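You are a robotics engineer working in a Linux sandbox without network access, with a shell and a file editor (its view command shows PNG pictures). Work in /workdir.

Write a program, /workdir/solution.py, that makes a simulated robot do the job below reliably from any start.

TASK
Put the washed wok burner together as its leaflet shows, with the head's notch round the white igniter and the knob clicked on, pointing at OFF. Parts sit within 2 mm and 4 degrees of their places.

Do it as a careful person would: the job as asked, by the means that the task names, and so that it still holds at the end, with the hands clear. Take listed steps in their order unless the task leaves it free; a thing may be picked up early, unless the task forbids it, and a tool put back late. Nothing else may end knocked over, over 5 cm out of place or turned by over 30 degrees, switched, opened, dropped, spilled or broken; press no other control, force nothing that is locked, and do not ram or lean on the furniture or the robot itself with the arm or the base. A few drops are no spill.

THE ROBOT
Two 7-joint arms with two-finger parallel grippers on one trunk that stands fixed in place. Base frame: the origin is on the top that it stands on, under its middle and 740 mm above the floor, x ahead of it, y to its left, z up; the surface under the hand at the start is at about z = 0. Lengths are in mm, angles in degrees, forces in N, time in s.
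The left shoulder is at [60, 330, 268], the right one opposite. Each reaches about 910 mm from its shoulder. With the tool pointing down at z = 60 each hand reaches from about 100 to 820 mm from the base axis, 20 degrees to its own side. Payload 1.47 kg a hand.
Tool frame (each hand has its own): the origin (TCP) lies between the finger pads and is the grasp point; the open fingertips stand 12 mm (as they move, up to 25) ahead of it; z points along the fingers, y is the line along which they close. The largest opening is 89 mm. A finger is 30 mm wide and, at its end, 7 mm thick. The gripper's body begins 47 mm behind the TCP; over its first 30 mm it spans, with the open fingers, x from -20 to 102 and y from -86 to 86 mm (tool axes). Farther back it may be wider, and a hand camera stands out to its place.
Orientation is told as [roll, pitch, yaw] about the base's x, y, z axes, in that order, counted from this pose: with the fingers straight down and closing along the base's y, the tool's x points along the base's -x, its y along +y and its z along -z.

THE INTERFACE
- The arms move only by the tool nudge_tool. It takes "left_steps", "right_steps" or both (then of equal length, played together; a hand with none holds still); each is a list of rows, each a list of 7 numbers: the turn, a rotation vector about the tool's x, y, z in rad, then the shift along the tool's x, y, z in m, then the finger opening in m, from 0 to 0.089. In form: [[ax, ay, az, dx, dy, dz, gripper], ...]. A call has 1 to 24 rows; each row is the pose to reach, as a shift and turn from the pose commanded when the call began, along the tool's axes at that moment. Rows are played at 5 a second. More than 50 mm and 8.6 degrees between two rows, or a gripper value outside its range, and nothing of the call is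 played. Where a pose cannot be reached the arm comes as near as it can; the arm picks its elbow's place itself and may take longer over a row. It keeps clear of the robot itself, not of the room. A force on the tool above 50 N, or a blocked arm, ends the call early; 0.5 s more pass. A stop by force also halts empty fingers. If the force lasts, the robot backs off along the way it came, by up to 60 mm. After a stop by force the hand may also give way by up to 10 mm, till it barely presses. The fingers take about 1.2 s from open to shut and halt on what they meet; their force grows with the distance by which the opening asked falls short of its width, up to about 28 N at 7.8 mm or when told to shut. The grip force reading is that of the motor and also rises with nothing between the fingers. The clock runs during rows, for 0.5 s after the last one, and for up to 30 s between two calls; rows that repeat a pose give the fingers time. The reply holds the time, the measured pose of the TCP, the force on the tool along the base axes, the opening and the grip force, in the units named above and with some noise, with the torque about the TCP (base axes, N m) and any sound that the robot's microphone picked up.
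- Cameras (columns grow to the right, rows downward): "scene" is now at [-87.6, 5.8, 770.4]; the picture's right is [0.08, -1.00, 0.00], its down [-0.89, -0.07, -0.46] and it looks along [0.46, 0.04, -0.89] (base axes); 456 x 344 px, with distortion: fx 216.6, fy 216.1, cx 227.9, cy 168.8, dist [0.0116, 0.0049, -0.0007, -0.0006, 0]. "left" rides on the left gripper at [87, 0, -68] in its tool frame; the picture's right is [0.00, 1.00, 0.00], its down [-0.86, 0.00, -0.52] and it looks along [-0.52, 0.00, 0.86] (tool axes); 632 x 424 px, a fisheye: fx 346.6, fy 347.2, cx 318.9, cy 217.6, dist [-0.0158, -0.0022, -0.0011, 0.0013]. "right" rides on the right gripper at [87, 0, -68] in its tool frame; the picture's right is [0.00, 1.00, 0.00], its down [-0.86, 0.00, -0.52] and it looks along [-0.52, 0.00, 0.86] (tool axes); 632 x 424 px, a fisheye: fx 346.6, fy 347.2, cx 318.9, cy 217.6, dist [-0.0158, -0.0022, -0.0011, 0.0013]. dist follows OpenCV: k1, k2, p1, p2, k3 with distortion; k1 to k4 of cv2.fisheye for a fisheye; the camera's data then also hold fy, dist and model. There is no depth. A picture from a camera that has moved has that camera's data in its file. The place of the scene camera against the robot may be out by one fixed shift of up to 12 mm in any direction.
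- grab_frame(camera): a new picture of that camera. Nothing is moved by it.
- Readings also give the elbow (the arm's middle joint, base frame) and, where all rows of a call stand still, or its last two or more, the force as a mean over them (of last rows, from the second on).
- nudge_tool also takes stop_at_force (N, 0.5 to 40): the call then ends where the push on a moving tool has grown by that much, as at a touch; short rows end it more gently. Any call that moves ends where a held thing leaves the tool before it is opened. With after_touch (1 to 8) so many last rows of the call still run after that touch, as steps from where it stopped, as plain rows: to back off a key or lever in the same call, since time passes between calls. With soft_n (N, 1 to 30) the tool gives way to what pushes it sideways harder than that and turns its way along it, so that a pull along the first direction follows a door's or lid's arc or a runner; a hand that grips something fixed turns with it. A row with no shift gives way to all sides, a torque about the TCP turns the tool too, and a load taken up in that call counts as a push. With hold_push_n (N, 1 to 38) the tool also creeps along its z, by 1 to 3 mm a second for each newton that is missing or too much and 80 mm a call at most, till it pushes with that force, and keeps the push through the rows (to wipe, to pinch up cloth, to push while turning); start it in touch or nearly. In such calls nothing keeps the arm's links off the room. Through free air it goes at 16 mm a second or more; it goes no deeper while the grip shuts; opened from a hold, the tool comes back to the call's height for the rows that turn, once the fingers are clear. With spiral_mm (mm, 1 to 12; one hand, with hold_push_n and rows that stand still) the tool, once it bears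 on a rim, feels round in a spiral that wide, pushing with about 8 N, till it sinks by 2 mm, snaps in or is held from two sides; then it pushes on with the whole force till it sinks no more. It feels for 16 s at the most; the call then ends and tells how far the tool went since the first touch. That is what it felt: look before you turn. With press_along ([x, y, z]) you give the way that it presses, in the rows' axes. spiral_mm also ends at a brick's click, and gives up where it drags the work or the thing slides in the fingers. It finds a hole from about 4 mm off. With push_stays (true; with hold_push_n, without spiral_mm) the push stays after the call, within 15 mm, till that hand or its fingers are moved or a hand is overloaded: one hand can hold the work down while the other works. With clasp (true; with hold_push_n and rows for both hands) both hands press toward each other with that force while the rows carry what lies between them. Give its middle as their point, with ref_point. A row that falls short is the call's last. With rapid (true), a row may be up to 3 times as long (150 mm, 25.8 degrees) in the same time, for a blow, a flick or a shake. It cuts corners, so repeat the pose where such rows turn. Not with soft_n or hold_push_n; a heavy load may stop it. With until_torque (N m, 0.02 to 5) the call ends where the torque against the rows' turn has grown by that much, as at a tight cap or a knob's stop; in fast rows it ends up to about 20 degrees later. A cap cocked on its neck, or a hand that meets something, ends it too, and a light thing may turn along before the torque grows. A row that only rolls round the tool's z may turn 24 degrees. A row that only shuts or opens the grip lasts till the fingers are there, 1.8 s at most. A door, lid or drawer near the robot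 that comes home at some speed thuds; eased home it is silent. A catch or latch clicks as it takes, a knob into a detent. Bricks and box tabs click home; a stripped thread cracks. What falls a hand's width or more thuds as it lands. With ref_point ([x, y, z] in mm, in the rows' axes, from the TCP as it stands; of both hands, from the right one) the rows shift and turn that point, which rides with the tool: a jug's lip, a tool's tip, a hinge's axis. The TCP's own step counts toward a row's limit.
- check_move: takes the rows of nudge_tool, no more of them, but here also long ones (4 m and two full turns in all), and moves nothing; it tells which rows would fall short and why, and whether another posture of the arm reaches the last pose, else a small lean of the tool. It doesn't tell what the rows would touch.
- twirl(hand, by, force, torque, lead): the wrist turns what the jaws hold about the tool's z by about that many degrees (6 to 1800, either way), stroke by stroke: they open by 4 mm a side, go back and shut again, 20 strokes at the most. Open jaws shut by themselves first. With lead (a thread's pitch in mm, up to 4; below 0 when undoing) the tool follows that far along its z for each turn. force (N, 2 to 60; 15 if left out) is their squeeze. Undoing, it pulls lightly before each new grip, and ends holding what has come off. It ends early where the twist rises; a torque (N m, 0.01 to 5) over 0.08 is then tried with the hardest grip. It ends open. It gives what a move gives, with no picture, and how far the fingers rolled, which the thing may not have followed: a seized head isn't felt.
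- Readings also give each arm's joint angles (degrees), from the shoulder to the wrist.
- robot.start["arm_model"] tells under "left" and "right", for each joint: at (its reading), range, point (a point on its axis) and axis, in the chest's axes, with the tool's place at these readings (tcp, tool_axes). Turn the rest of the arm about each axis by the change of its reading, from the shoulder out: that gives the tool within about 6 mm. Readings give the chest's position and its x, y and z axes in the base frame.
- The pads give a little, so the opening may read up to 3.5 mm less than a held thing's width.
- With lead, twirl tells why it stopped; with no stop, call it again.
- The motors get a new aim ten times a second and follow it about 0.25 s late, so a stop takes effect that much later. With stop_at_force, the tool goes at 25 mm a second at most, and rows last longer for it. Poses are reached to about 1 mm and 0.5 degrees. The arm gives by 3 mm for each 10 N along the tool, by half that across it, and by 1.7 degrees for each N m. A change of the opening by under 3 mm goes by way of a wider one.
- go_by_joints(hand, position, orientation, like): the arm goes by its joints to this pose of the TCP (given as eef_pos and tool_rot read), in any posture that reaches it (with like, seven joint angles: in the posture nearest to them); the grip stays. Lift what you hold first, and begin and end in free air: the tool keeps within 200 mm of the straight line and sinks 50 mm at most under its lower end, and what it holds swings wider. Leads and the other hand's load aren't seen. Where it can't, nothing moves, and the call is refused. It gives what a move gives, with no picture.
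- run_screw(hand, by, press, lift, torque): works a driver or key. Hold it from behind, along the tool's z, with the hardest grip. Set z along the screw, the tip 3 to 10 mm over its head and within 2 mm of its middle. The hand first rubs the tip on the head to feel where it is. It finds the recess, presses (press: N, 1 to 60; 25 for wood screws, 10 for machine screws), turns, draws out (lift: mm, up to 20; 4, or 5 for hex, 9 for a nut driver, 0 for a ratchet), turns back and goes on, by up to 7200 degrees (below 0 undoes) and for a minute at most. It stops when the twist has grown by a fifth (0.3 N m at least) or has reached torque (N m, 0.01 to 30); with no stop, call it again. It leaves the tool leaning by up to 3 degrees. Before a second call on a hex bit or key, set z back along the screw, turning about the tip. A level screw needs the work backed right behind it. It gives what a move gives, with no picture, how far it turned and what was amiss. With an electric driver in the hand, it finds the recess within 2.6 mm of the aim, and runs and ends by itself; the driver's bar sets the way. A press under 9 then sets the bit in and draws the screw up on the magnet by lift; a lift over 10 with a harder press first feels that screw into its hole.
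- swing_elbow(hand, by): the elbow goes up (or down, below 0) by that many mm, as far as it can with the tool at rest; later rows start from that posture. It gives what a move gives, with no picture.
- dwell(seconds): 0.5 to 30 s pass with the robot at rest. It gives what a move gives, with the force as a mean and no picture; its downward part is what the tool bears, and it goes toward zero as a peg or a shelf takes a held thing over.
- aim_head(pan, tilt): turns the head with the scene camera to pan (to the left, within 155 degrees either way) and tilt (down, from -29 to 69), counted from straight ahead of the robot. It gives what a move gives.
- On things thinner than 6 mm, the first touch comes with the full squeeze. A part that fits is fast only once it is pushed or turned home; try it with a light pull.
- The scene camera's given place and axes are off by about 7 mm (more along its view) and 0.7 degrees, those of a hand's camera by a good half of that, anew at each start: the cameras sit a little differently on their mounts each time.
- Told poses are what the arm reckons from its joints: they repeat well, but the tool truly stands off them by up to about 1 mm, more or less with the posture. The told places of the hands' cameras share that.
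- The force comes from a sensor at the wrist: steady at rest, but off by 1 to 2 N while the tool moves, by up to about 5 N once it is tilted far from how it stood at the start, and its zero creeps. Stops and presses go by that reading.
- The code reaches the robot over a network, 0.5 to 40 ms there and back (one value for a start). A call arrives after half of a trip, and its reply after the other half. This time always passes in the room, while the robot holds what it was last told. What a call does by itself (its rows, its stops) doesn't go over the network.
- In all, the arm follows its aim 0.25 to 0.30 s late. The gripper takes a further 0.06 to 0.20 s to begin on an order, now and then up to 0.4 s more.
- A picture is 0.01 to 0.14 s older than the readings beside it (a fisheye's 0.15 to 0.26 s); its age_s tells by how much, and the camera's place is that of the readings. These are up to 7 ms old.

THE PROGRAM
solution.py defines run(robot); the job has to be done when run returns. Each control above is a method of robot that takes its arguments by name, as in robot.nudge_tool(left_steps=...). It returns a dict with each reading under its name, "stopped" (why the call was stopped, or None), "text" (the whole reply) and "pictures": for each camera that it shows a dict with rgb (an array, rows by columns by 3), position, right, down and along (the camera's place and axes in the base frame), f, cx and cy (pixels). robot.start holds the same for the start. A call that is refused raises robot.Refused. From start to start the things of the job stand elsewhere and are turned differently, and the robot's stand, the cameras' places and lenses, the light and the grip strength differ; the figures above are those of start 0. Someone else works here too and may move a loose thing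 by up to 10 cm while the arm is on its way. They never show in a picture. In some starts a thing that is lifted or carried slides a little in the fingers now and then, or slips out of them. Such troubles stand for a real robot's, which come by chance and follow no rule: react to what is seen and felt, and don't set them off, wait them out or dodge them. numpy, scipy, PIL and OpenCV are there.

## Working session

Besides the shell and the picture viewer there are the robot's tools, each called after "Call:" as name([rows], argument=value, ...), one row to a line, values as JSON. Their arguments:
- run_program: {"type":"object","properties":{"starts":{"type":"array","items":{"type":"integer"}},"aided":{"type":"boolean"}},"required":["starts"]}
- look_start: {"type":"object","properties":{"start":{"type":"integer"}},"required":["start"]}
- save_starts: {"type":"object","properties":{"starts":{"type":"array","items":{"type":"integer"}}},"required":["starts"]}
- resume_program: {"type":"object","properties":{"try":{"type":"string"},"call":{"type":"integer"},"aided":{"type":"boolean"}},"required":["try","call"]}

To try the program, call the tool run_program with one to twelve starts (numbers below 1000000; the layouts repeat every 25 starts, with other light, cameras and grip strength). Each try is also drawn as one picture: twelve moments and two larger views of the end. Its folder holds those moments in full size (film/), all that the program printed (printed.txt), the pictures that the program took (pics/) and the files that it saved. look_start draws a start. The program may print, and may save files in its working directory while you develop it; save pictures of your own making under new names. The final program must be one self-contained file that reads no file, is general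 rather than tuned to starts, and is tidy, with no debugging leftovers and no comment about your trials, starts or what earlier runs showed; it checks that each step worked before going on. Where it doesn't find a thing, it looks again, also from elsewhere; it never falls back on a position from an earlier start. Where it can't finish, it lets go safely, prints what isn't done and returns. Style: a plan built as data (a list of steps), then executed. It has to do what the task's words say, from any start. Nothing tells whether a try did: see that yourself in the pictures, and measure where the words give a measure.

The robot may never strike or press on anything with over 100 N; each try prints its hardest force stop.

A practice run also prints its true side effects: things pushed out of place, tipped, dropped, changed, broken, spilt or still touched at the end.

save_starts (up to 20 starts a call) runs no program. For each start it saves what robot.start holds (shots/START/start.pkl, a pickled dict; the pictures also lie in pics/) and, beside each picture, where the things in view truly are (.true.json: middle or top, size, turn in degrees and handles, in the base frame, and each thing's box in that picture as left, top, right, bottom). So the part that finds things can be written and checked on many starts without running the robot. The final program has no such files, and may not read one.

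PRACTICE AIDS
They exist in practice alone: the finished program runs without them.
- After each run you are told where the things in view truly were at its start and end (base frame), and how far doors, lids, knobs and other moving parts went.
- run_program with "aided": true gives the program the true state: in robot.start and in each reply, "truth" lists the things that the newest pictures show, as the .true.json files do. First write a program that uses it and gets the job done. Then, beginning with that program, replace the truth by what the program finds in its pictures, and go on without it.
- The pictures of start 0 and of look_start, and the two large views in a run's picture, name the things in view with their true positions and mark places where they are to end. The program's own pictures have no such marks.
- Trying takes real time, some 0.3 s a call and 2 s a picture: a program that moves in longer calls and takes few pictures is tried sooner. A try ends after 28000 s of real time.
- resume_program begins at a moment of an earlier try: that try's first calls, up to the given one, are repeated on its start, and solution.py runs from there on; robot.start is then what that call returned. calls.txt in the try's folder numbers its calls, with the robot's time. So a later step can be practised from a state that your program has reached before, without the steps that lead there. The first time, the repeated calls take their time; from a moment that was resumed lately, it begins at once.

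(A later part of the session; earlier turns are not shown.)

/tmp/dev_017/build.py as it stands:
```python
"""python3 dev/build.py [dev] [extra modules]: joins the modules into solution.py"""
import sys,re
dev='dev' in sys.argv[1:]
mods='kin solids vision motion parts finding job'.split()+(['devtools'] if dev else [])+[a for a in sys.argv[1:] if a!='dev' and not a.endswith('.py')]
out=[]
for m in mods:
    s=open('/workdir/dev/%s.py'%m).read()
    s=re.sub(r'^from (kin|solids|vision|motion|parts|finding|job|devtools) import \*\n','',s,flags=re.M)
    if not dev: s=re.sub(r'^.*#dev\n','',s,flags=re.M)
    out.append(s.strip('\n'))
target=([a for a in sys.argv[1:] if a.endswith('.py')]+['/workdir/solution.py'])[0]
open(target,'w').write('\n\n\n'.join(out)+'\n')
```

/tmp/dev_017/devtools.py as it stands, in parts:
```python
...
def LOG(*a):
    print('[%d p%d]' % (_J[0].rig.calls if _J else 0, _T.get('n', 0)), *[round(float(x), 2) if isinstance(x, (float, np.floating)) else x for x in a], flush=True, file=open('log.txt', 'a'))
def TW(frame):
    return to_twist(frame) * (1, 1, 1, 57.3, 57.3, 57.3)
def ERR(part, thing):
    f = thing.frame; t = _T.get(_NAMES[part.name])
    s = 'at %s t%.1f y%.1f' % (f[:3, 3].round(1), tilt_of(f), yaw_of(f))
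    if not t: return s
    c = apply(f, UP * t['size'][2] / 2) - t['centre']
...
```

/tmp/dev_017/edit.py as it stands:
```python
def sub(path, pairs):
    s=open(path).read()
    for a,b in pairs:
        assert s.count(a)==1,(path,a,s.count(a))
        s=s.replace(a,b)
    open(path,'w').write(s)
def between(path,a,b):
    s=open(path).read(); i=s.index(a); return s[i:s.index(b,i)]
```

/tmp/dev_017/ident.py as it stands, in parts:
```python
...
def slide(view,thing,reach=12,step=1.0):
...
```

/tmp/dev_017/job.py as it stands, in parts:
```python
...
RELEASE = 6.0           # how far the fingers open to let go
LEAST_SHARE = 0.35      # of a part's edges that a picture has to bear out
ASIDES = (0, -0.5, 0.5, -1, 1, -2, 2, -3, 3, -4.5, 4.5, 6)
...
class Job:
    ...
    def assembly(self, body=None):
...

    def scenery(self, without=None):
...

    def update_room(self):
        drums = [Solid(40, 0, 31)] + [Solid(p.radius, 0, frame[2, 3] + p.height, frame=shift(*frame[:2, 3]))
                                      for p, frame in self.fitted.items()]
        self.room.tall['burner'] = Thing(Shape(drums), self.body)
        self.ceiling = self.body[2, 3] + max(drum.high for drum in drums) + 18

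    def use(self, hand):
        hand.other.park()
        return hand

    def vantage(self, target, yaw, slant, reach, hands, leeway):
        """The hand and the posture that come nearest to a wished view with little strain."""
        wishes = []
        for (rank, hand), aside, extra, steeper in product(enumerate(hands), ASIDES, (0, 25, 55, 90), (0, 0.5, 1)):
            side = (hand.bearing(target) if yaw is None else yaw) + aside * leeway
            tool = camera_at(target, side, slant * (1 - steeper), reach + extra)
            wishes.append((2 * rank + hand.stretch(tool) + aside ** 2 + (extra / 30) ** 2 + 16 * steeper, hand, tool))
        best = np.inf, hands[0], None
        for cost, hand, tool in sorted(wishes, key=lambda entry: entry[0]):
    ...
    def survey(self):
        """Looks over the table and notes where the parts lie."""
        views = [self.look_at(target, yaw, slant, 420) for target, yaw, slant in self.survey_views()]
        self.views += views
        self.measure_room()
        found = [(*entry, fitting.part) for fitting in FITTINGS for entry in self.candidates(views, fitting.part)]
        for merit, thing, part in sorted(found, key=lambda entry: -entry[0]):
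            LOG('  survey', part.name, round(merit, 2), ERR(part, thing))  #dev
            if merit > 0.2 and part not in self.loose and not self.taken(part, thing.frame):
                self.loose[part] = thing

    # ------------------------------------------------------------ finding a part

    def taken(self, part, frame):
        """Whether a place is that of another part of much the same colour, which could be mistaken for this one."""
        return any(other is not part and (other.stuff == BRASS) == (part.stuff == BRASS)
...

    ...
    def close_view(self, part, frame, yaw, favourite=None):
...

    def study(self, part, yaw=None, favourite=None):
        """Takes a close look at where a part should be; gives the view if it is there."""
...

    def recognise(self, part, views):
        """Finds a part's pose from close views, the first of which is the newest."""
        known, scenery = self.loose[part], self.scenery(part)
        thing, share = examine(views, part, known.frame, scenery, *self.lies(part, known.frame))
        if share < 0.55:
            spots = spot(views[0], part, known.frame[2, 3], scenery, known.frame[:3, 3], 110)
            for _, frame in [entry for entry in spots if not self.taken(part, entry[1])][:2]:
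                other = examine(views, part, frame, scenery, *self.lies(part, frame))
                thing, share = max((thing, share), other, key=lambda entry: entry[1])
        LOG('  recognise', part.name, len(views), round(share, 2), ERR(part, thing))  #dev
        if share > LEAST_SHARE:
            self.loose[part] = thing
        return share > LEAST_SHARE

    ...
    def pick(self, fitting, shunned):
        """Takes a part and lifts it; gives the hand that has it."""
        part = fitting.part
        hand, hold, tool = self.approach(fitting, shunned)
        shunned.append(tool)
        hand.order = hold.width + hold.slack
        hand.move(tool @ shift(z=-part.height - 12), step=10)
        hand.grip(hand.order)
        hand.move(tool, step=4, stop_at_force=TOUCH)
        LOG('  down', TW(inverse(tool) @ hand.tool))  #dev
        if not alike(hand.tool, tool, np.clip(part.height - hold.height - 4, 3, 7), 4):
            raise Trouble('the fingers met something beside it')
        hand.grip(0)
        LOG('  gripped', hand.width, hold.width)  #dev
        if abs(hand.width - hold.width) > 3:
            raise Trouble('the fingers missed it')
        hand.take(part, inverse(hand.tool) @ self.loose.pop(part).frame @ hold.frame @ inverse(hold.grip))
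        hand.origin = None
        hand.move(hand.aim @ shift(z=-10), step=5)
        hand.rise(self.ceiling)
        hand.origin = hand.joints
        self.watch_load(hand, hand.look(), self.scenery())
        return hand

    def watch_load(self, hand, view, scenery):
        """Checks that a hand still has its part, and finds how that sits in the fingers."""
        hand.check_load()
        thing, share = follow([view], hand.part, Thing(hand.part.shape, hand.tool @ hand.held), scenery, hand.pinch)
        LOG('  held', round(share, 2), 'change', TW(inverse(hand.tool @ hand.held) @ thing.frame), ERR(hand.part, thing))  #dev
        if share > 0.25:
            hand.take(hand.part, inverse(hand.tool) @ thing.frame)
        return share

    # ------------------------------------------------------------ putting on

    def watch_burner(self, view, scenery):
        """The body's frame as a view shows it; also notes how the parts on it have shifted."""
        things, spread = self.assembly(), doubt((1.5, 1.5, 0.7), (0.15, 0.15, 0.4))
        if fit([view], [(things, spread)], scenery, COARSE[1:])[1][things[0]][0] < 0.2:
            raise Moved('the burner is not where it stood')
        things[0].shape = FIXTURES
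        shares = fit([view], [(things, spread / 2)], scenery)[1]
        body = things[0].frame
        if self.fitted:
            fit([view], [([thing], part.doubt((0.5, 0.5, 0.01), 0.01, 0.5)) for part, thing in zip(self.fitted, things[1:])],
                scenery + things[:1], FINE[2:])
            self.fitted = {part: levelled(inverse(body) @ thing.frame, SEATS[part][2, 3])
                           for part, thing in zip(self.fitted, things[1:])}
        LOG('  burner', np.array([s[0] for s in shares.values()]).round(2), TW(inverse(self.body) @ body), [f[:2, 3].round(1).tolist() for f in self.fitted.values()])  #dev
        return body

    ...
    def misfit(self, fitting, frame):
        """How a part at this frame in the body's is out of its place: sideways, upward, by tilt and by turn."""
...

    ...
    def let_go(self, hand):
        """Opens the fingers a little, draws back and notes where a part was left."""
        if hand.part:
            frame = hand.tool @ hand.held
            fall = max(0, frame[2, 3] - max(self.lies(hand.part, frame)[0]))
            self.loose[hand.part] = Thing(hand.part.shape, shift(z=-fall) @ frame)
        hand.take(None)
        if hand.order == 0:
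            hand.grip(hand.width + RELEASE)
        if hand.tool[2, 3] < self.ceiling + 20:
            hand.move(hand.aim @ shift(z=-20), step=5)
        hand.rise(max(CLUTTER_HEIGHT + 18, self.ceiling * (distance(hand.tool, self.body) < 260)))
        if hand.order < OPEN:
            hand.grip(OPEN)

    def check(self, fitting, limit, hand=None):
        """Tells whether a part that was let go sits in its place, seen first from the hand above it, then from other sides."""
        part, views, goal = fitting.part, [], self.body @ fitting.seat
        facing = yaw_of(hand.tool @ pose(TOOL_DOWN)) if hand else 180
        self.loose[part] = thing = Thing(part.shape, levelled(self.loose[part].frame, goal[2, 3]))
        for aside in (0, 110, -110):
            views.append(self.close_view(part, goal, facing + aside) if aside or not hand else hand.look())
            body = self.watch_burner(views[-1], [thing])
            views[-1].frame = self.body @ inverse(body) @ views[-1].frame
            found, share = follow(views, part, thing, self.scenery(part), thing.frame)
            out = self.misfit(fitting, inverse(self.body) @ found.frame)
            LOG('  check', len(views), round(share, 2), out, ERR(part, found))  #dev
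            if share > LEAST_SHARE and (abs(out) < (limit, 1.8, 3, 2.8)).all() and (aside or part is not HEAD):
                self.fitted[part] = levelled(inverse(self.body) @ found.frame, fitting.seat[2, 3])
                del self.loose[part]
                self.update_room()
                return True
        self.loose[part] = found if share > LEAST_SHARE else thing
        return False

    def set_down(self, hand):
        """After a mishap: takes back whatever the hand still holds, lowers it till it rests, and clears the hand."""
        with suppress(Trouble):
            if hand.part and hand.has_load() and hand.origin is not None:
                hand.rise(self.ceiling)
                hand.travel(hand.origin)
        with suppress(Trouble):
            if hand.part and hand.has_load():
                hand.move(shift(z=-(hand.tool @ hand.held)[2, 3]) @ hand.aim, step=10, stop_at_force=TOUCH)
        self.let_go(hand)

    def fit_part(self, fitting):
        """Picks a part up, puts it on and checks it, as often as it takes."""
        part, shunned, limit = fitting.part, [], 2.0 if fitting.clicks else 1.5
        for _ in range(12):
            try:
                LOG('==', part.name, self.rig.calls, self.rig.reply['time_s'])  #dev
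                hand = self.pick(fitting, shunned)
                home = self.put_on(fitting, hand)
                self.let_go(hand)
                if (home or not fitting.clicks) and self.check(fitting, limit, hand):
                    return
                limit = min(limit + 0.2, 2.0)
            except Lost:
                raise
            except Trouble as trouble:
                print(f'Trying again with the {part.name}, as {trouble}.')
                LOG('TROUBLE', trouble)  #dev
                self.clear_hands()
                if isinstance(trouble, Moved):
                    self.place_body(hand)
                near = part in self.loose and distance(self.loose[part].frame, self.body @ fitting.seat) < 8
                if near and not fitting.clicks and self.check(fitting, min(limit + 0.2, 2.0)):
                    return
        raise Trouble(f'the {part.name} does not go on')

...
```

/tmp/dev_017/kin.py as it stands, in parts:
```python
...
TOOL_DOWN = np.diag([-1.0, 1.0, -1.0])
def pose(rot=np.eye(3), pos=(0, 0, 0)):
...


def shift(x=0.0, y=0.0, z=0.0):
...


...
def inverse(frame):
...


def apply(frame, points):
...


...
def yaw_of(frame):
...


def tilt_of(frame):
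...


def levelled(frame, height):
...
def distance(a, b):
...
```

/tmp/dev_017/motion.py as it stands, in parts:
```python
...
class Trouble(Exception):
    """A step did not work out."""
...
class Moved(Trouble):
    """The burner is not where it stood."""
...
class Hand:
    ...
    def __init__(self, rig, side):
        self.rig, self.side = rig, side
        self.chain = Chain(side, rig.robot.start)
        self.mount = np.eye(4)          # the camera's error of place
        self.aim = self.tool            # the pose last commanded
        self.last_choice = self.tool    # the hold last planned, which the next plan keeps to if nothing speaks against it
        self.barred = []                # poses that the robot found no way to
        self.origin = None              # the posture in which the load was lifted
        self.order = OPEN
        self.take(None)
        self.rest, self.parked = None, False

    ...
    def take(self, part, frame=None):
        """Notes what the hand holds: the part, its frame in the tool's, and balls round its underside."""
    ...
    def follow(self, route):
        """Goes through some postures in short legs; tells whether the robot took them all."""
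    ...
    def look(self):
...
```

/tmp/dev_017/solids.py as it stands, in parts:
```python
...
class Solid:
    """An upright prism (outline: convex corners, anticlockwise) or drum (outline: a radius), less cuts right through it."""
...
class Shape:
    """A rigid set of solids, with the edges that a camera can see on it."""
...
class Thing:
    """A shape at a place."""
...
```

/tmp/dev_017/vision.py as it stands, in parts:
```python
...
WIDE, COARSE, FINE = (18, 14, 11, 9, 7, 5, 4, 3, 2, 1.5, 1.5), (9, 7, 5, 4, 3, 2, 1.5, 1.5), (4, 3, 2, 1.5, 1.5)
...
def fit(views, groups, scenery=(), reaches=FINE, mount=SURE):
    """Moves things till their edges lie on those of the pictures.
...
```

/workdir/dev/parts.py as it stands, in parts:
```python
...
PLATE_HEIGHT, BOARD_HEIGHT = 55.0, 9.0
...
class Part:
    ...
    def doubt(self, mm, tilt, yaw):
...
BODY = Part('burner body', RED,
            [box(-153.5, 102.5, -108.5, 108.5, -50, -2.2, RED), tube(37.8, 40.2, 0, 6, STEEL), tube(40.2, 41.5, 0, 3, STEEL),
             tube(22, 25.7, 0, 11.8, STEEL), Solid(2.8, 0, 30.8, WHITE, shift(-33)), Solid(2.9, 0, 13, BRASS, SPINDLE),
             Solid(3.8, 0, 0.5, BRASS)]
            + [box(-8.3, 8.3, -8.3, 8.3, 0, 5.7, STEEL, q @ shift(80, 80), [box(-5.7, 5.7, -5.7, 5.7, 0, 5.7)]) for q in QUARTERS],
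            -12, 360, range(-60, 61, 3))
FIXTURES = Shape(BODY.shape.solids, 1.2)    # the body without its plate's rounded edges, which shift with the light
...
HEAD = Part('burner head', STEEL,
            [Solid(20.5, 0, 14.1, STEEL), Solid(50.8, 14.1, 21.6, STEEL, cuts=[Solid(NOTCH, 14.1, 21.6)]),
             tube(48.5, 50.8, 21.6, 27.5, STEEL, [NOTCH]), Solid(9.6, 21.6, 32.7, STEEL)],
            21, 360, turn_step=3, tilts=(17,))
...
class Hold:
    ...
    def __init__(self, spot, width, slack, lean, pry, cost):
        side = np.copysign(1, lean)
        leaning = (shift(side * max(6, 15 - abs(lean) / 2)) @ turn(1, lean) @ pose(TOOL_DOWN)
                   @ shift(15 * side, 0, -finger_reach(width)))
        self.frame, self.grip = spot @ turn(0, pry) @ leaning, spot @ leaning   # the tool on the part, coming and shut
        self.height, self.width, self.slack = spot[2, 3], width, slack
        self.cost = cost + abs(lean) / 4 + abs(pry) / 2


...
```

```bash
cd /workdir && awk '/== gas knob/{f=1} f' runs/017_start37/log.txt | grep -E "  burner|rough|check|==" | cut -c1-125 | head -40; echo; for r in runs/01[67]_*; do [ -f $r/log.txt ] && grep -h "  burner \[" $r/log.txt | sed -E 's/.*burner \[([0-9.]+)[^]]*\] \[([^]]*)\].*/\1 \2/' | awk -v r=$r 'BEGIN{m=9}{if($1<m)m=$1; d=sqrt($2*$2+$3*$3); if(d>x)x=d; if($7*$7>y*y)y=$7} END{print r, "least share",m,"most shift",x,"yaw",y}'; done; cat /tmp/tw.py
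```

```text
[639 p144] == gas knob 639 931.3
[662 p148]   burner [0.37 0.58 0.09 0.44 0.74 0.09 0.2  0.66 0.7 ] [ 1.38  1.1  -0.05 -0.12 -0.01 -0.41] [[0.1, 1.7], [-0.0, 
[672 p149]   burner [0.44 0.64 0.14 0.45 0.74 0.   0.34 0.74 0.72] [ 0.88  1.39  0.32 -0.06 -0.04 -0.44] [[0.0, 1.6], [-0.0, 
[672 p149]   check 1 0.74 [ 4.43 -6.97  3.04  0.21] at [223.5  33.8  50.6] t3.0 y0.0 | ERR [-2.5 -0.9 -6.4] yaw 0.0 true tilt
[675 p150]   burner [0.38 0.66 0.01 0.63 0.78 0.31 0.63 0.58 0.72] [ 0.76  1.19  0.67  0.14 -0.03 -0.78] [[0.0, 1.4], [-0.0, 
[675 p150]   check 2 0.65 [2.53 0.79 0.54 0.03] at [226.5  32.1  58.4] t0.5 y-0.2 | ERR [ 0.5 -1.8  1.4] yaw -0.2 true tilt 0
[679 p151]   burner [0.37 0.4  0.14 0.43 0.37 0.   0.31 0.8  0.65] [ 1.32  1.06 -0.14  0.08  0.04 -0.63] [[0.1, 1.4], [-0.0, 
[679 p151]   check 3 0.65 [2.4  0.66 0.45 0.1 ] at [226.5  32.   58.3] t0.4 y-0.1 | ERR [ 0.4 -1.9  1.3] yaw -0.1 true tilt 0
[679 p151] == gas knob 679 1000.5
[697 p155]   burner [0.21 0.69 0.11 0.3  0.5  0.   0.   0.39 0.51] [ 1.    0.83  0.05  0.25 -0.22 -0.66] [[0.1, 1.4], [-0.1, 
[707 p156]   burner [0.32 0.62 0.17 0.38 0.69 0.   0.61 0.78 0.64] [ 0.67  1.28 -0.43  0.04 -0.08 -0.67] [[0.1, 1.6], [-0.1, 
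[707 p156]   check 1 0.69 [ 4.56 -5.13  3.22  1.14] at [222.   32.9  52.5] t3.3 y-1.3 | ERR [-3.2 -1.4 -4.5] yaw -1.3 true ti
[710 p157]   burner [0.4  0.67 0.04 0.63 0.76 0.24 0.73 0.53 0.71] [ 0.96  1.22  0.85  0.22 -0.07 -0.73] [[0.1, 1.6], [-0.1, 
[710 p157]   check 2 0.67 [2.52 0.63 0.72 0.55] at [226.7  32.   58.2] t0.7 y-0.7 | ERR [ 0.7 -1.8  1.2] yaw -0.7 true tilt 0
[714 p158]   burner [0.35 0.4  0.13 0.41 0.35 0.   0.26 0.79 0.68] [ 1.3   0.64 -0.18  0.06  0.05 -0.65] [[0.3, 1.7], [-0.1, 
[714 p158]   check 3 0.66 [2.51 0.67 0.54 0.44] at [226.6  32.1  58.3] t0.5 y-0.6 | ERR [ 0.5 -1.8  1.3] yaw -0.6 true tilt 0
[714 p158] == gas knob 714 1058.7
[732 p162]   burner [0.36 0.54 0.   0.   0.   0.   0.   0.69 0.  ] [ 1.33  0.53  0.27  0.07  0.02 -0.35] [[0.5, 1.7], [-0.1, 
[742 p163]   burner [0.3  0.6  0.15 0.56 0.58 0.   0.49 0.73 0.71] [ 0.99  0.8   0.13  0.15 -0.09 -0.65] [[0.4, 1.6], [-0.1, 
[742 p163]   check 1 0.73 [3.13 0.68 0.79 1.24] at [226.2  32.9  58.3] t0.7 y-1.4 | ERR [ 0.1 -2.3  1.3] yaw 0.6 true tilt 0
[745 p164]   burner [0.43 0.64 0.01 0.56 0.67 0.   0.59 0.63 0.72] [ 0.78  1.57 -0.14  0.24 -0.01 -0.52] [[0.4, 1.9], [-0.1, 
[745 p164]   check 2 0.68 [3.13 0.59 1.   0.84] at [226.4  32.8  58.2] t0.9 y-1.0 | ERR [ 0.3 -2.4  1.2] yaw 1.0 true tilt 0
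[748 p165]   burner [0.54 0.68 0.   0.4  0.64 0.09 0.52 0.44 0.62] [ 0.8   0.13  0.16  0.12 -0.12 -0.57] [[0.4, 2.1], [-0.1, 
[748 p165]   check 3 0.54 [3.38 0.24 0.91 0.52] at [226.4  33.1  57.8] t0.8 y-0.7 | ERR [ 0.3 -2.1  0.8] yaw 1.3 true tilt 0
[748 p165] == gas knob 748 1118.8
[766 p169]   burner [0.16 0.04 0.15 0.11 0.47 0.   0.   0.33 0.  ] [ 0.93  0.95 -0.28  0.05 -0.04 -0.29] [[0.4, 2.1], [-0.2, 
[776 p170]   burner [0.23 0.6  0.11 0.57 0.66 0.   0.68 0.75 0.72] [ 0.52  0.4   0.2  -0.04  0.03 -0.53] [[0.2, 2.2], [-0.2, 
[776 p170]   check 1 0.71 [3.73 0.2  0.62 0.03] at [226.2  33.5  57.8] t0.6 y-0.2 | ERR [ 0.2 -1.6  0.8] yaw -0.2 true tilt 0
[779 p171]   burner [0.22 0.46 0.07 0.59 0.74 0.22 0.73 0.48 0.74] [ 0.37  1.09 -0.19  0.   -0.13 -0.28] [[0.3, 1.8], [-0.2, 
[779 p171]   check 2 0.59 [4.09 0.   0.99 0.07] at [226.6  33.8  57.6] t0.9 y-0.3 | ERR [ 0.5 -1.4  0.6] yaw -0.3 true tilt 0
[782 p172]   burner [0.51 0.51 0.   0.38 0.73 0.19 0.67 0.4  0.7 ] [ 1.1  -0.09 -0.01  0.13 -0.19 -0.33] [[0.4, 2.2], [-0.2, 
[782 p172]   check 3 0.6 [4.1  0.01 0.84 0.04] at [226.3  33.9  57.6] t0.8 y-0.1 | ERR [ 0.2 -1.3  0.6] yaw -0.1 true tilt 0
[782 p172] == gas knob 782 1178.4
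[806 p176]   burner [0.09 0.62 0.17 0.24 0.66 0.   0.65 0.35 0.59] [ 0.33  0.77  0.05  0.02 -0.22 -0.3 ] [[0.5, 2.2], [-0.2, 
[816 p177]   burner [0.22 0.59 0.11 0.33 0.69 0.   0.64 0.53 0.71] [ 0.2   1.11 -0.5   0.08 -0.26 -0.52] [[0.4, 2.3], [-0.2, 
[816 p177]   check 1 0.71 [ 3.88 -5.2   3.16  1.51] at [222.2  32.   52.4] t3.2 y-1.7 | ERR [-3.2 -2.5 -4.6] yaw -1.7 true ti
[819 p178]   burner [0.46 0.66 0.02 0.4  0.79 0.22 0.65 0.5  0.71] [ 0.83  0.33  0.13  0.04 -0.05 -0.61] [[0.4, 2.4], [-0.2, 
[819 p178]   check 2 0.65 [3.45 0.42 0.36 0.97] at [226.5  33.1  58. ] t0.4 y-1.2 | ERR [ 0.5 -1.8  1. ] yaw -1.2 true tilt 0
[823 p179]   burner [0.37 0.43 0.13 0.37 0.39 0.   0.37 0.81 0.66] [ 0.9   0.51  0.04  0.07 -0.07 -0.45] [[0.5, 2.3], [-0.2, 
[823 p179]   check 3 0.64 [3.54 0.67 0.32 0.44] at [226.5  33.2  58.3] t0.3 y-0.6 | ERR [ 0.4 -1.7  1.3] yaw -0.6 true tilt 0

runs/016_start10 least share 0.5 most shift 1.26036 yaw 0.26
runs/016_start11 least share 0.44 most shift 1.59289 yaw 0.36
runs/016_start12 least share 0.55 most shift 0.807775 yaw -0.16
runs/016_start13 least share 0.49 most shift 0.443847 yaw -0.27
runs/016_start18 least share 0.54 most shift 1.16 yaw -0.28
runs/016_start19 least share 0.33 most shift 2.11521 yaw -0.48
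runs/016_start26 least share 0.48 most shift 1.86762 yaw 0.37
runs/016_start28 least share 0.38 most shift 1.09417 yaw -0.36
runs/016_start32 least share 0.59 most shift 1.04862 yaw 0.58
runs/016_start33 least share 0.56 most shift 1.09659 yaw -0.19
runs/016_start5 least share 0.48 most shift 1.29468 yaw -0.82
runs/016_start6 least share 0.54 most shift 1.31484 yaw 0.2
runs/017_start10 least share 0.3 most shift 1.82395 yaw 0.26
runs/017_start13 least share 0.41 most shift 0.847585 yaw -0.31
runs/017_start18 least share 0.45 most shift 1.58382 yaw -0.39
runs/017_start26 least share 0.33 most shift 2.47413 yaw 0.33
runs/017_start27 least share 0.24 most shift 1.01435 yaw -0.28
runs/017_start29 least share 0.39 most shift 1.43003 yaw 0.27
runs/017_start30 least share 0.37 most shift 1.74642 yaw -0.28
runs/017_start31 least share 0.39 most shift 0.970206 yaw -0.21
runs/017_start34 least share 0.2 most shift 0.626498 yaw 0.21
runs/017_start35 least share 0.31 most shift 1.15732 yaw -0.47
runs/017_start36 least share 0.42 most shift 1.07703 yaw -0.12
runs/017_start37 least share 0.09 most shift 4.04857 yaw -0.78
"""replays watch_burner over the pictures of a try"""
exec(open('/tmp/oj.py').read())
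for run in sys.argv[1:]:
    log=open(f'/workdir/runs/{run}/log.txt').read()
    ns=sorted(set(map(int,re.findall(r'p(\d+)\]   burner',log))))
    job,v=offline(run,ns[0]); S.LOG=lambda *a:None; shares=[]
    for n in ns:
        v=load(run,n)
        for k,f in v.st['fitted'].items(): job.fitted.setdefault(P[k],levelled(f,SEATS[P[k]][2,3]))
        out=[]; S.LOG=lambda *a: out.append(a)
        try: job.watch_burner(v,[v.held] if v.part else [t for t in v.loose.values()]); shares.append(out[0][1][0])
        except Moved: print('MOVED',n); shares.append(0)
    tr={}
    for n in ns: tr.update(load(run,n).truth)
    b=tr['wok burner body']; B=shift(*b['centre'][:2],55)@turn(2,yaw_of(job.body))@shift(17.7)
    print(run,'min share %.2f'%min(shares),' '.join('%s %s/%s'%(p.name.split()[-1],f[:2,3].round(1),apply(inverse(B),tr[S._NAMES[p.name]]['centre'])[:2].round(1)) for p,f in job.fitted.items()),flush=True)
```

```bash
cd /workdir && for r in 017_start35 017_start29 016_start32; do echo $r; awk '/== drip pan/{f=1} /  held/{if(f)exit} f' runs/$r/log.txt | cut -c1-170; done; echo; awk '/== black burner cap/{f=1} /== square/{f=0} f' runs/017_start30/log.txt | grep -v "  burner" | cut -c1-170
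```

```text
017_start35
[51 p14] == drip pan 51 81.9
[51 p14]   choose right cost 0.7 hold cost 0.0 up 0.0 yaw -90 tilt 0
[55 p15]   recognise drip pan 1 0.8 at [ 413.1 -236.5    9. ] t0.3 y0.0 | ERR [ 1.1  0.4 -0.5] yaw 0.0 true tilt 0
[55 p15]   choose right cost 0.3 hold cost 0.0 up 0.0 yaw -90 tilt 0
[58 p16]   recognise drip pan 2 0.68 at [ 413.1 -236.4    9.2] t0.3 y0.0 | ERR [ 1.1  0.6 -0.3] yaw 0.0 true tilt 0
[58 p16]   choose right cost 0.3 hold cost 0.0 up 0.0 yaw -90 tilt 0
[61 p16]   down [-0.17 -0.07 -0.36  0.09 -0.24  0.2 ]
[62 p16]   gripped 0.0 4.3
[62 p16] TROUBLE the fingers missed it
[66 p16] == drip pan 66 118.1
[66 p16]   choose right cost 0.8 hold cost 0.0 up 0.0 yaw -150 tilt 0
[69 p17]   recognise drip pan 1 0.71 at [ 319.2 -254.6    9.4] t0.2 y0.0 | ERR [ 1.1  0.4 -0.1] yaw 0.0 true tilt 0
[69 p17]   choose right cost 0.4 hold cost 0.0 up 0.0 yaw -165 tilt 0
[72 p18]   recognise drip pan 2 0.7 at [ 319.2 -254.3    9.3] t0.2 y0.0 | ERR [ 1.2  0.7 -0.2] yaw 0.0 true tilt 0
[72 p18]   choose right cost 0.4 hold cost 0.0 up 0.0 yaw -165 tilt 0
[75 p18]   down [-0.05 -0.25 -1.01 -0.07  0.15  0.1 ]
[76 p18]   gripped 4.1 4.3
017_start29
[52 p14] == drip pan 52 78.7
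[52 p14]   choose right cost 0.8 hold cost 0.0 up 0.0 yaw -75 tilt 0
[56 p15]   recognise drip pan 1 0.76 at [407.4 -58.7   9.2] t0.3 y0.0 | ERR [-0.6  1.3 -0.3] yaw 0.0 true tilt 0
[56 p15]   choose right cost 0.4 hold cost 0.0 up 0.0 yaw -75 tilt 0
[59 p16]   recognise drip pan 2 0.75 at [407.5 -58.6   9.4] t0.1 y-0.0 | ERR [-0.5  1.4 -0.1] yaw 0.0 true tilt 0
[59 p16]   choose right cost 0.4 hold cost 0.0 up 0.0 yaw -75 tilt 0
[62 p16]   down [ 0.14  0.12 -8.24  0.07 -0.05 -0.1 ]
[62 p16] TROUBLE the fingers met something beside it
[65 p16] == drip pan 65 112.1
[65 p16]   choose right cost 1.0 hold cost 0.0 up 0.0 yaw -120 tilt 0
[68 p17]   recognise drip pan 1 0.74 at [407.6 -58.5   9.3] t0.2 y-0.0 | ERR [-0.4  1.5 -0.2] yaw 0.0 true tilt 0
[68 p17]   choose right cost 0.8 hold cost 0.0 up 0.0 yaw -120 tilt 0
[71 p18]   recognise drip pan 2 0.74 at [407.4 -58.5   9.2] t0.3 y-0.0 | ERR [-0.5  1.5 -0.3] yaw 0.0 true tilt 0
[71 p18]   choose right cost 0.8 hold cost 0.0 up 0.0 yaw -120 tilt 0
[74 p18]   down [-0.11  0.26 -0.48 -0.    0.01  0.  ]
[75 p18]   gripped 4.4 4.3
016_start32
[50 p14] == drip pan 50 80.1
[50 p14]   choose right cost 0.7 hold cost 0.0 up 0.0 yaw -120 tilt 0
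[54 p15]   recognise drip pan 1 0.66 at [ 417.8 -317.4    9.2] t0.5 y0.0 | ERR [-1.2 -0.3 -0.3] yaw 0.0 true tilt 0
[54 p15]   choose right cost 0.2 hold cost 0.0 up 0.0 yaw -120 tilt 0
[57 p16]   recognise drip pan 2 0.66 at [ 417.7 -317.3    9.2] t0.3 y0.0 | ERR [-1.3 -0.3 -0.3] yaw 0.0 true tilt 0
[57 p16]   choose right cost 0.2 hold cost 0.0 up 0.0 yaw -120 tilt 0
[60 p16]   down [ -0.29   0.17 -11.84  -0.    -0.14  -0.  ]
[60 p16] TROUBLE the fingers met something beside the drip pan
[63 p16] == drip pan 63 113.9
[63 p16]   choose right cost 0.7 hold cost 0.0 up 0.0 yaw -165 tilt 0
[66 p17]   recognise drip pan 1 0.66 at [ 374.9 -347.9    9.1] t0.6 y-0.0 | ERR [-1.1  0.1 -0.4] yaw 0.0 true tilt 0
[66 p17]   choose right cost 0.4 hold cost 0.0 up 0.0 yaw 180 tilt 1
[69 p18]   recognise drip pan 2 0.62 at [ 375.  -347.8    9. ] t0.4 y-0.0 | ERR [-1.1  0.2 -0.5] yaw 0.0 true tilt 0
[69 p18]   choose right cost 0.4 hold cost 0.0 up 0.0 yaw 180 tilt 0
[72 p18]   down [-0.09 -0.27  0.25  0.02 -0.21 -0.1 ]
[73 p18]   gripped 3.2 4.3

[208 p45] == black burner cap 208 316.9
[208 p45]   choose left cost 4.1 hold cost 0.0 up 0.0 yaw -150 tilt 0
[211 p46]   recognise black burner cap 1 0.91 at [347.2 273.2   9. ] t0.0 y-0.0 | ERR [-0.8 -0.8  0. ] yaw 0.0 true tilt 0
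[211 p46]   choose left cost 4.1 hold cost 0.0 up 0.0 yaw -150 tilt 0
[214 p47]   recognise black burner cap 2 0.9 at [347.3 273.2   9. ] t0.1 y-0.0 | ERR [-0.7 -0.8  0. ] yaw 0.0 true tilt 0
[214 p47]   choose left cost 4.1 hold cost 0.0 up 0.0 yaw -150 tilt 0
[217 p47]   down [-0.55  0.06 -0.18  0.04  0.13 -0.  ]
[218 p47]   gripped 42.8 42.9
[222 p48]   held 0.82 change [ 0.42 -0.77  0.4  -0.52  0.39  0.  ] at [348.2 273.1 111.7] t0.8 y0.0 | ERR [-0.7 -0.8 -0.3] yaw 0.0 true tilt 0
[226 p49]   held 0.75 change [ 0.35  1.23 -2.1   1.31 -2.23 -0.  ] at [362.4  89.8 103.5] t2.8 y-136.6 | ERR [-0.5  0.1 -1.5] yaw 0.0 true tilt 1
[227 p49]   entry [ 0.23 -0.55  0.11  0.11 -0.01 -0.05]
[228 p49]   felt [ 0.35 -0.81  0.09  0.  ]
[230 p50]   held 0.73 change [ 0.81  0.4   2.71  0.05  1.06 -0.  ] at [362.3  90.1  88.3] t1.1 y-136.8 | ERR [-0.8 -0.9  1.3] yaw 0.0 true tilt 1
[230 p50]   lowered drop 0.0 seen [0.95 1.53 0.95 0.  ] [-0.3  0.7  2.5]
[234 p51]   held 0.72 change [-1.41 -1.32 -4.3   1.25 -2.67 -0.  ] at [363.   92.8 101.8] t2.9 y-136.8 | ERR [ 0.1  1.1 -3.2] yaw 0.0 true tilt 0
[235 p51]   entry [ 0.36 -0.67 -0.76  0.21  0.25 -0.09]
[236 p51]   felt [ 0.87 -0.65  0.26  0.  ]
[238 p52]   held 0.8 change [ 1.22  1.35  4.1  -3.94  6.23  0.  ] at [362.6  90.1  90. ] t7.6 y-136.7 | ERR [-0.6 -0.6  0.9] yaw 0.0 true tilt 8
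[238 p52]   lowered drop 0.0 seen [0.94 3.33 7.48 0.  ] [-0.1  1.   2.1]
[242 p53]   held 0.68 change [ 0.12 -0.63 -0.61 -0.1  -0.38 -0.  ] at [362.8  91.4 105.3] t0.0 y-136.8 | ERR [-0.2 -0.6  0.3] yaw 0.0 true tilt 0
[243 p53]   entry [-0.36 -0.1  -0.45 -0.2   0.06 -0.1 ]
[244 p53]   felt [0.62 0.83 0.21 0.  ]
[246 p54]   held 0.75 change [-0.15  0.09  0.35  0.32  0.02  0.  ] at [362.9  91.1  87.7] t0.3 y-136.8 | ERR [-0.1  0.1  0.7] yaw 0.0 true tilt 0
[246 p54]   lowered drop 0.0 seen [0.78 1.2  0.26 0.  ] [ 0.2 -0.1  0.3]
[252 p55]   check 1 0.75 [0.78 0.81 0.41 0.  ] at [362.6  91.   87.1] t0.4 y-136.8 | ERR [-0.4  0.   0.1] yaw 0.0 true tilt 0
[252 p55] done: put on the black burner cap
```

```bash
cd /workdir && python3 - <<'E'
import sys; sys.path.insert(0,'dev')
from edit import sub, between
sub('dev/parts.py',[("abs(lean) / 4 + abs(pry) / 2","abs(lean) / 4 + (pry / 4) ** 2")])
sub('dev/motion.py',[("""        self.origin = None              # the posture in which the load was lifted
""","""        self.hold = None                # the hold by which the load was taken
        self.origin = None              # the posture in which the load was lifted
""")])
J='dev/job.py'
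sub(J,[
(between(J,"    def update_room(self):","    def use(self"),'''    def update_room(self):
        """Notes how much space the burner takes with all that lies on it, fitted or not."""
        drums, back = [Solid(40, 0, 31)], inverse(self.body)
        for part, frame in [*self.fitted.items(), *((part, back @ thing.frame) for part, thing in self.loose.items())]:
            if frame[2, 3] > -15:
                top = apply(frame, part.shape.points)[:, 2].max()
                drums.append(Solid(part.radius, 0, top, frame=shift(*frame[:2, 3])))
        self.room.tall['burner'] = Thing(Shape(drums), self.body)
        self.ceiling = self.body[2, 3] + max(drum.high for drum in drums) + 18

    def note(self, part, thing):
        """Notes where a loose part lies, or with None that it lies there no more."""
        self.loose.pop(part, None)
        if thing:
            self.loose[part] = thing
        self.update_room()

'''),
("""            if merit > 0.2 and part not in self.loose and not self.taken(part, thing.frame):
                self.loose[part] = thing
""","""            if merit > 0.2 and part not in self.loose and not self.taken(part, thing.frame):
                self.note(part, thing)
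"""),
("""                self.loose[part] = thing
                view = self.study(part) if merit > 0.2 else None
                if view:
                    return view
        self.loose.pop(part, None)
""","""                self.note(part, thing)
                view = self.study(part) if merit > 0.2 else None
                if view:
                    return view
        self.note(part, None)
"""),
("""        if share > LEAST_SHARE:
            self.loose[part] = thing
        return""","""        if share > LEAST_SHARE:
            self.note(part, thing)
        return"""),
("""        hand.take(part, inverse(hand.tool) @ self.loose.pop(part).frame @ hold.frame @ inverse(hold.grip))
        hand.origin = None
""","""        hand.take(part, inverse(hand.tool) @ self.loose[part].frame @ hold.frame @ inverse(hold.grip))
        hand.hold, hand.origin = hold, None
        self.note(part, None)
"""),
("""            hand.take(hand.part, inverse(hand.tool) @ thing.frame)
        return share
""","""            hand.take(hand.part, inverse(hand.tool) @ thing.frame)
        if tilt_of(hand.hold.grip @ inverse(hand.tool) @ thing.frame) > MOST_TIPPING:
            raise Trouble('it has tipped in the fingers')
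"""),
("LEAST_SHARE = 0.35 ","MOST_TIPPING = 22.0     # how far a part may tip in the fingers before it is taken anew\nLEAST_SHARE = 0.35 "),
(between(J,"        things, spread = self.assembly(), doubt((1.5","        body = things[0].frame"),'''        slid, spread = Thing(BODY.shape, self.body), doubt((1.5, 1.5, 0.7), (0.15, 0.15, 0.4))
        slide(view, slid, scenery + self.assembly()[1:], 9.6)
        guesses = [self.assembly(), self.assembly(slid.frame)]
        shares = [fit([view], [(things, spread)], scenery, COARSE[1:])[1][things[0]][0] for things in guesses]
        if max(shares) < 0.2:
            raise Moved('the burner is not where it stood')
        things = guesses[int(shares[1] > shares[0] + 0.05)]
        things[0].shape = FIXTURES
        fit([view], [(things, spread / 2)], scenery)
'''),
("""        LOG('  burner', np.array([s[0] for s in shares.values()]).round(2), TW(inverse(self.body) @ body), [f[:2, 3].round(1).tolist() for f in self.fitted.values()])  #dev
""","""        LOG('  burner', np.round(shares, 2), TW(inverse(self.body) @ body), [f[:2, 3].round(1).tolist() for f in self.fitted.values()])  #dev
        if distance(body, self.body) > 3:
            self.body = levelled(body, PLATE_HEIGHT)
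            self.update_room()
"""),
('''"""The body's frame as a view shows it; also notes how the parts on it have shifted."""''','''"""The body's frame as a view shows it; also notes how the parts on it, or the whole burner, have shifted."""'''),
("""            self.loose[hand.part] = Thing(hand.part.shape, shift(z=-fall) @ frame)
""","""            self.note(hand.part, Thing(hand.part.shape, shift(z=-fall) @ frame))
"""),
(between(J,"        part, views, goal = fitting.part, [], self.body","    def set_down"),'''        part, views = fitting.part, []
        facing = yaw_of(hand.tool @ pose(TOOL_DOWN)) if hand else 180
        thing = Thing(part.shape, levelled(self.loose[part].frame, (self.body @ fitting.seat)[2, 3]))
        limits = (limit + 3 * fitting.clicks, 1.8, 3, 2.8)     # a part that has clicked on is centred by its pin
        for aside in (0, 110, -110):
            views.append(self.close_view(part, self.body @ fitting.seat, facing + aside) if aside or not hand else hand.look())
            body = self.watch_burner(views[-1], [thing])
            views[-1].frame = self.body @ inverse(body) @ views[-1].frame
            found, share = follow(views, part, thing, self.scenery(part), thing.frame)
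            out = self.misfit(fitting, inverse(self.body) @ found.frame)
            LOG('  check', len(views), round(share, 2), out, ERR(part, found))  #dev
            if share > LEAST_SHARE and (abs(out) < limits).all() and (aside or part is not HEAD):
                self.fitted[part] = levelled(inverse(self.body) @ found.frame, fitting.seat[2, 3])
                self.note(part, None)
                return True
            if share > LEAST_SHARE:
                self.note(part, found)
        return False

'''),
("part, shunned, limit = fitting.part, [], 2.0 if fitting.clicks else 1.5","part, shunned, limit = fitting.part, [], 1.5"),
])
E
sed -i 's/shares.append(out\[0\]\[1\]\[0\])/shares.append(max(out[0][1])); SH and print(n,out[0][1],out[0][2])/; s/^for run in sys.argv\[1:\]:/SH=len(sys.argv)==2\nfor run in sys.argv[1:]:/' /tmp/tw.py; cat dev/show.py | head -12; python3 dev/build.py dev; time python3 /tmp/tw.py 017_start37 2>&1 | awk 'NR<20 || NR%4==0 || /min share/' | cut -c1-400
```

```text
"""python3 dev/show.py run n n n ... : pictures of a try with the model's edges (green: fitted parts, cyan: held, yellow: loose)"""
import sys,os,pickle
os.system('python3 /workdir/dev/build.py dev /tmp/sol_show.py'); sys.path.insert(0,'/tmp')
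import sol_show as S
from sol_show import *
P={f.part.name:f.part for f in FITTINGS}
def load(run,n):
    r=pickle.load(open(f'/workdir/runs/{run}/p{int(n):03d}.pkl','rb')); st=r['state']; side=list(r['pictures'])[0]
    v=View(r['pictures'][side],st['mount']); v.side=side; v.st=st; v.reply=r['reply']; v.truth={t['name']:t for t in r.get('truth') or [] if 'size' in t}
    v.tool=pose(Rotation.from_euler('xyz',v.reply[side+'_tool_rot'],degrees=True).as_matrix()@TOOL_DOWN,v.reply[side+'_eef_pos'])
    v.hand=[Thing(hand_shape(v.reply[side+'_grip_width']),v.tool)]; v.raw=r['pictures'][side]['rgb']; v.n=n
    v.assembly=[Thing(BODY.shape,st['body'])]+[Thing(P[k].shape,st['body']@f) for k,f in st['fitted'].items()]
18 [0.63 0.62] [ 0.   -0.29  0.39  0.01  0.04 -0.11]
19 [0.58 0.58] [ 0.07 -0.46  0.46 -0.    0.04 -0.12]
20 [0.68 0.67] [-0.13 -0.34  0.13 -0.07  0.   -0.06]
24 [0.67 0.67] [-0.05  0.29  0.32  0.03 -0.05 -0.02]
25 [0.66 0.66] [ 0.21  0.38  0.33 -0.   -0.09 -0.07]
26 [0.67 0.67] [-0.24  0.36  0.18  0.   -0.08 -0.06]
27 [0.75 0.75] [-0.73 -0.11  0.32 -0.11  0.02  0.07]
31 [0.64 0.64] [-0.11  0.97  0.1  -0.07  0.02  0.09]
32 [0.67 0.66] [ 0.28  0.86  0.28 -0.04  0.08  0.06]
33 [0.68 0.69] [0.11 0.56 0.34 0.06 0.08 0.05]
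37 [0.67 0.67] [-0.13  0.77  0.25  0.1   0.07  0.  ]
38 [0.66 0.65] [ 0.21  0.7   0.43 -0.06 -0.01  0.03]
39 [0.69 0.69] [-0.02  0.62  0.32  0.02 -0.03  0.03]
43 [0.71 0.71] [ 0.34  0.66  0.58 -0.02 -0.09  0.06]
44 [0.71 0.71] [ 0.03  0.71  0.29  0.04 -0.01  0.01]
45 [0.74 0.74] [ 0.35  0.68  0.25 -0.08 -0.05  0.11]
49 [0.68 0.68] [ 0.37  0.54  0.37 -0.02 -0.01  0.05]
50 [0.68 0.69] [ 0.14  0.37  0.5  -0.03  0.02  0.06]
51 [0.69 0.69] [0.14 0.69 0.38 0.01 0.01 0.06]
60 [0.72 0.73] [ 0.2   0.33 -0.23 -0.12 -0.04  0.11]
64 [0.7  0.71] [ 0.39  0.16  0.08 -0.11 -0.12  0.1 ]
68 [0.75 0.75] [ 0.23  0.08  0.02 -0.16 -0.08  0.15]
72 [0.8 0.8] [ 0.43  0.22  0.   -0.14 -0.03 -0.02]
76 [0.69 0.69] [ 0.31  0.45  0.36  0.   -0.2  -0.04]
83 [0.51 0.51] [-0.02  0.15  0.16  0.13 -0.1  -0.05]
87 [0.39 0.28] [ 0.27 -0.03  0.73  0.06 -0.08 -0.03]
91 [0.37 0.39] [ 0.87 -0.03  0.39 -0.23 -0.05 -0.15]
95 [0.67 0.65] [ 1.69  3.2   0.29  0.12  0.17 -0.5 ]
102 [0.44 0.44] [-0.31  0.33  0.41 -0.04 -0.05  0.07]
106 [0.53 0.53] [-0.61  0.5   0.16  0.09  0.03  0.11]
MOVED 110
114 [0.5  0.49] [ 0.15  0.34  0.46 -0.    0.03  0.02]
121 [0.62 0.61] [ 0.23  0.5   0.45 -0.01 -0.01 -0.02]
125 [0.71 0.72] [ 0.33  0.15  0.19  0.08  0.03 -0.04]
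129 [0.61 0.6 ] [ 0.34  0.25  0.35  0.02  0.04 -0.06]
133 [0.6 0.6] [ 0.32  0.48  0.27  0.02  0.04 -0.04]
140 [0.65 0.65] [ 0.31  0.05  0.28  0.05  0.02 -0.12]
144 [0.69 0.69] [ 0.32  0.05  0.47  0.04  0.05 -0.13]
151 [0.59 0.61] [ 0.88 -0.34 -0.33  0.16  0.03 -0.25]
158 [0.65 0.66] [ 0.79 -0.25 -0.17  0.16  0.05 -0.26]
165 [0.75 0.75] [ 0.17 -0.52  0.45  0.42 -0.19 -0.22]
172 [0.67 0.66] [ 0.47 -0.52  0.19  0.43 -0.19 -0.3 ]
179 [0.68 0.68] [ 0.41  0.08  0.03  0.12  0.01 -0.24]
186 [0.74 0.74] [ 0.2   0.6  -0.02  0.1  -0.   -0.28]
017_start37 min share 0.00 pan [ 0.1 -0.3]/[-0.7 -0.8] head [-0.5  0.4]/[-0.7  0.2] ring [-0.4  0.5]/[-0.7  0.2] cover [1.4 1.4]/[0.3 0.2] crown [0.1 0.2]/[-0.7 -0.8] cap [1.5 1.2]/[0.3 0.2] grate [-0.2 -0.5]/[-0.7 -0.8] ring [ 1.7 -0.8]/[ 0.3 -1.8]
real	3m23.877s
user	3m17.053s
sys	0m0.942s
```

```bash
cd /workdir && ls runs/017_start37 | grep -v pkl; du -sh runs; df -h /workdir | tail -1; rm -rf runs/013_* runs/015_*; python3 dev/build.py dev && timeout 500 python3 dev/t_plan.py 1 7 12 | cut -c1-420; python3 -m pyflakes solution.py 2>&1 | head
```

```text
calls.txt
film
film.png
log.txt
pics
printed.txt
solution.py
3.6G	runs
/dev/vda        252G  5.0G   77G   7% /
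1 pan:r c0 s0.0 seat0.0 d0 0.2s | head:l(FAR) c0 s0.0 seat0.4 d0 0.2s | ring:l c0 s0.1 seat6.2 d2 1.9s | cover:r(FAR) c4 s3.6 seat5.4 d2 1.6s | crown:l c0 s0.0 seat2.1 d0 0.5s | cap:l c0 s1.4 seat3.7 d0 1.8s | grate:l c0 s0.0 seat0.6 d0 0.1s | ring:r c0 s0.1 seat2.6 d0 0.7s | knob:l(FAR) c0 s0.0 seat0.0 d0 0.0s
7 pan:r c0 s0.0 seat0.0 d0 0.3s | head:l(FAR) c0 s0.9 seat0.1 d0 0.2s | ring:r(FAR) c4 s3.8 seat6.2 d2 1.5s | cover:r(FAR) c0 s0.3 seat5.4 d2 1.5s | crown:r(FAR) c0 s0.0 seat2.1 d0 0.8s | cap:l c0 s0.1 seat3.7 d0 1.0s | grate:l c0 s0.0 seat0.7 d0 0.1s | ring:r c0 s0.1 seat2.6 d0 0.9s | knob:r c0 s0.0 seat1.3 d0 0.0s
12 pan:r c0 s0.1 seat0.0 d0 0.2s | head:r c0 s0.4 seat0.2 d0 0.1s | ring:l c0 s0.3 seat6.3 d2 1.6s | cover:l c0 s0.0 seat5.4 d2 2.2s | crown:l c0 s0.5 seat2.1 d0 1.0s | cap:l c0 s0.0 seat3.7 d0 1.1s | grate:l c0 s0.1 seat0.7 d0 0.1s | ring:r c0 s0.0 seat2.6 d0 0.8s | knob:l(FAR) c3 s0.6 seat0.4 d0 0.1s
python3.13: No module named pyflakes
```

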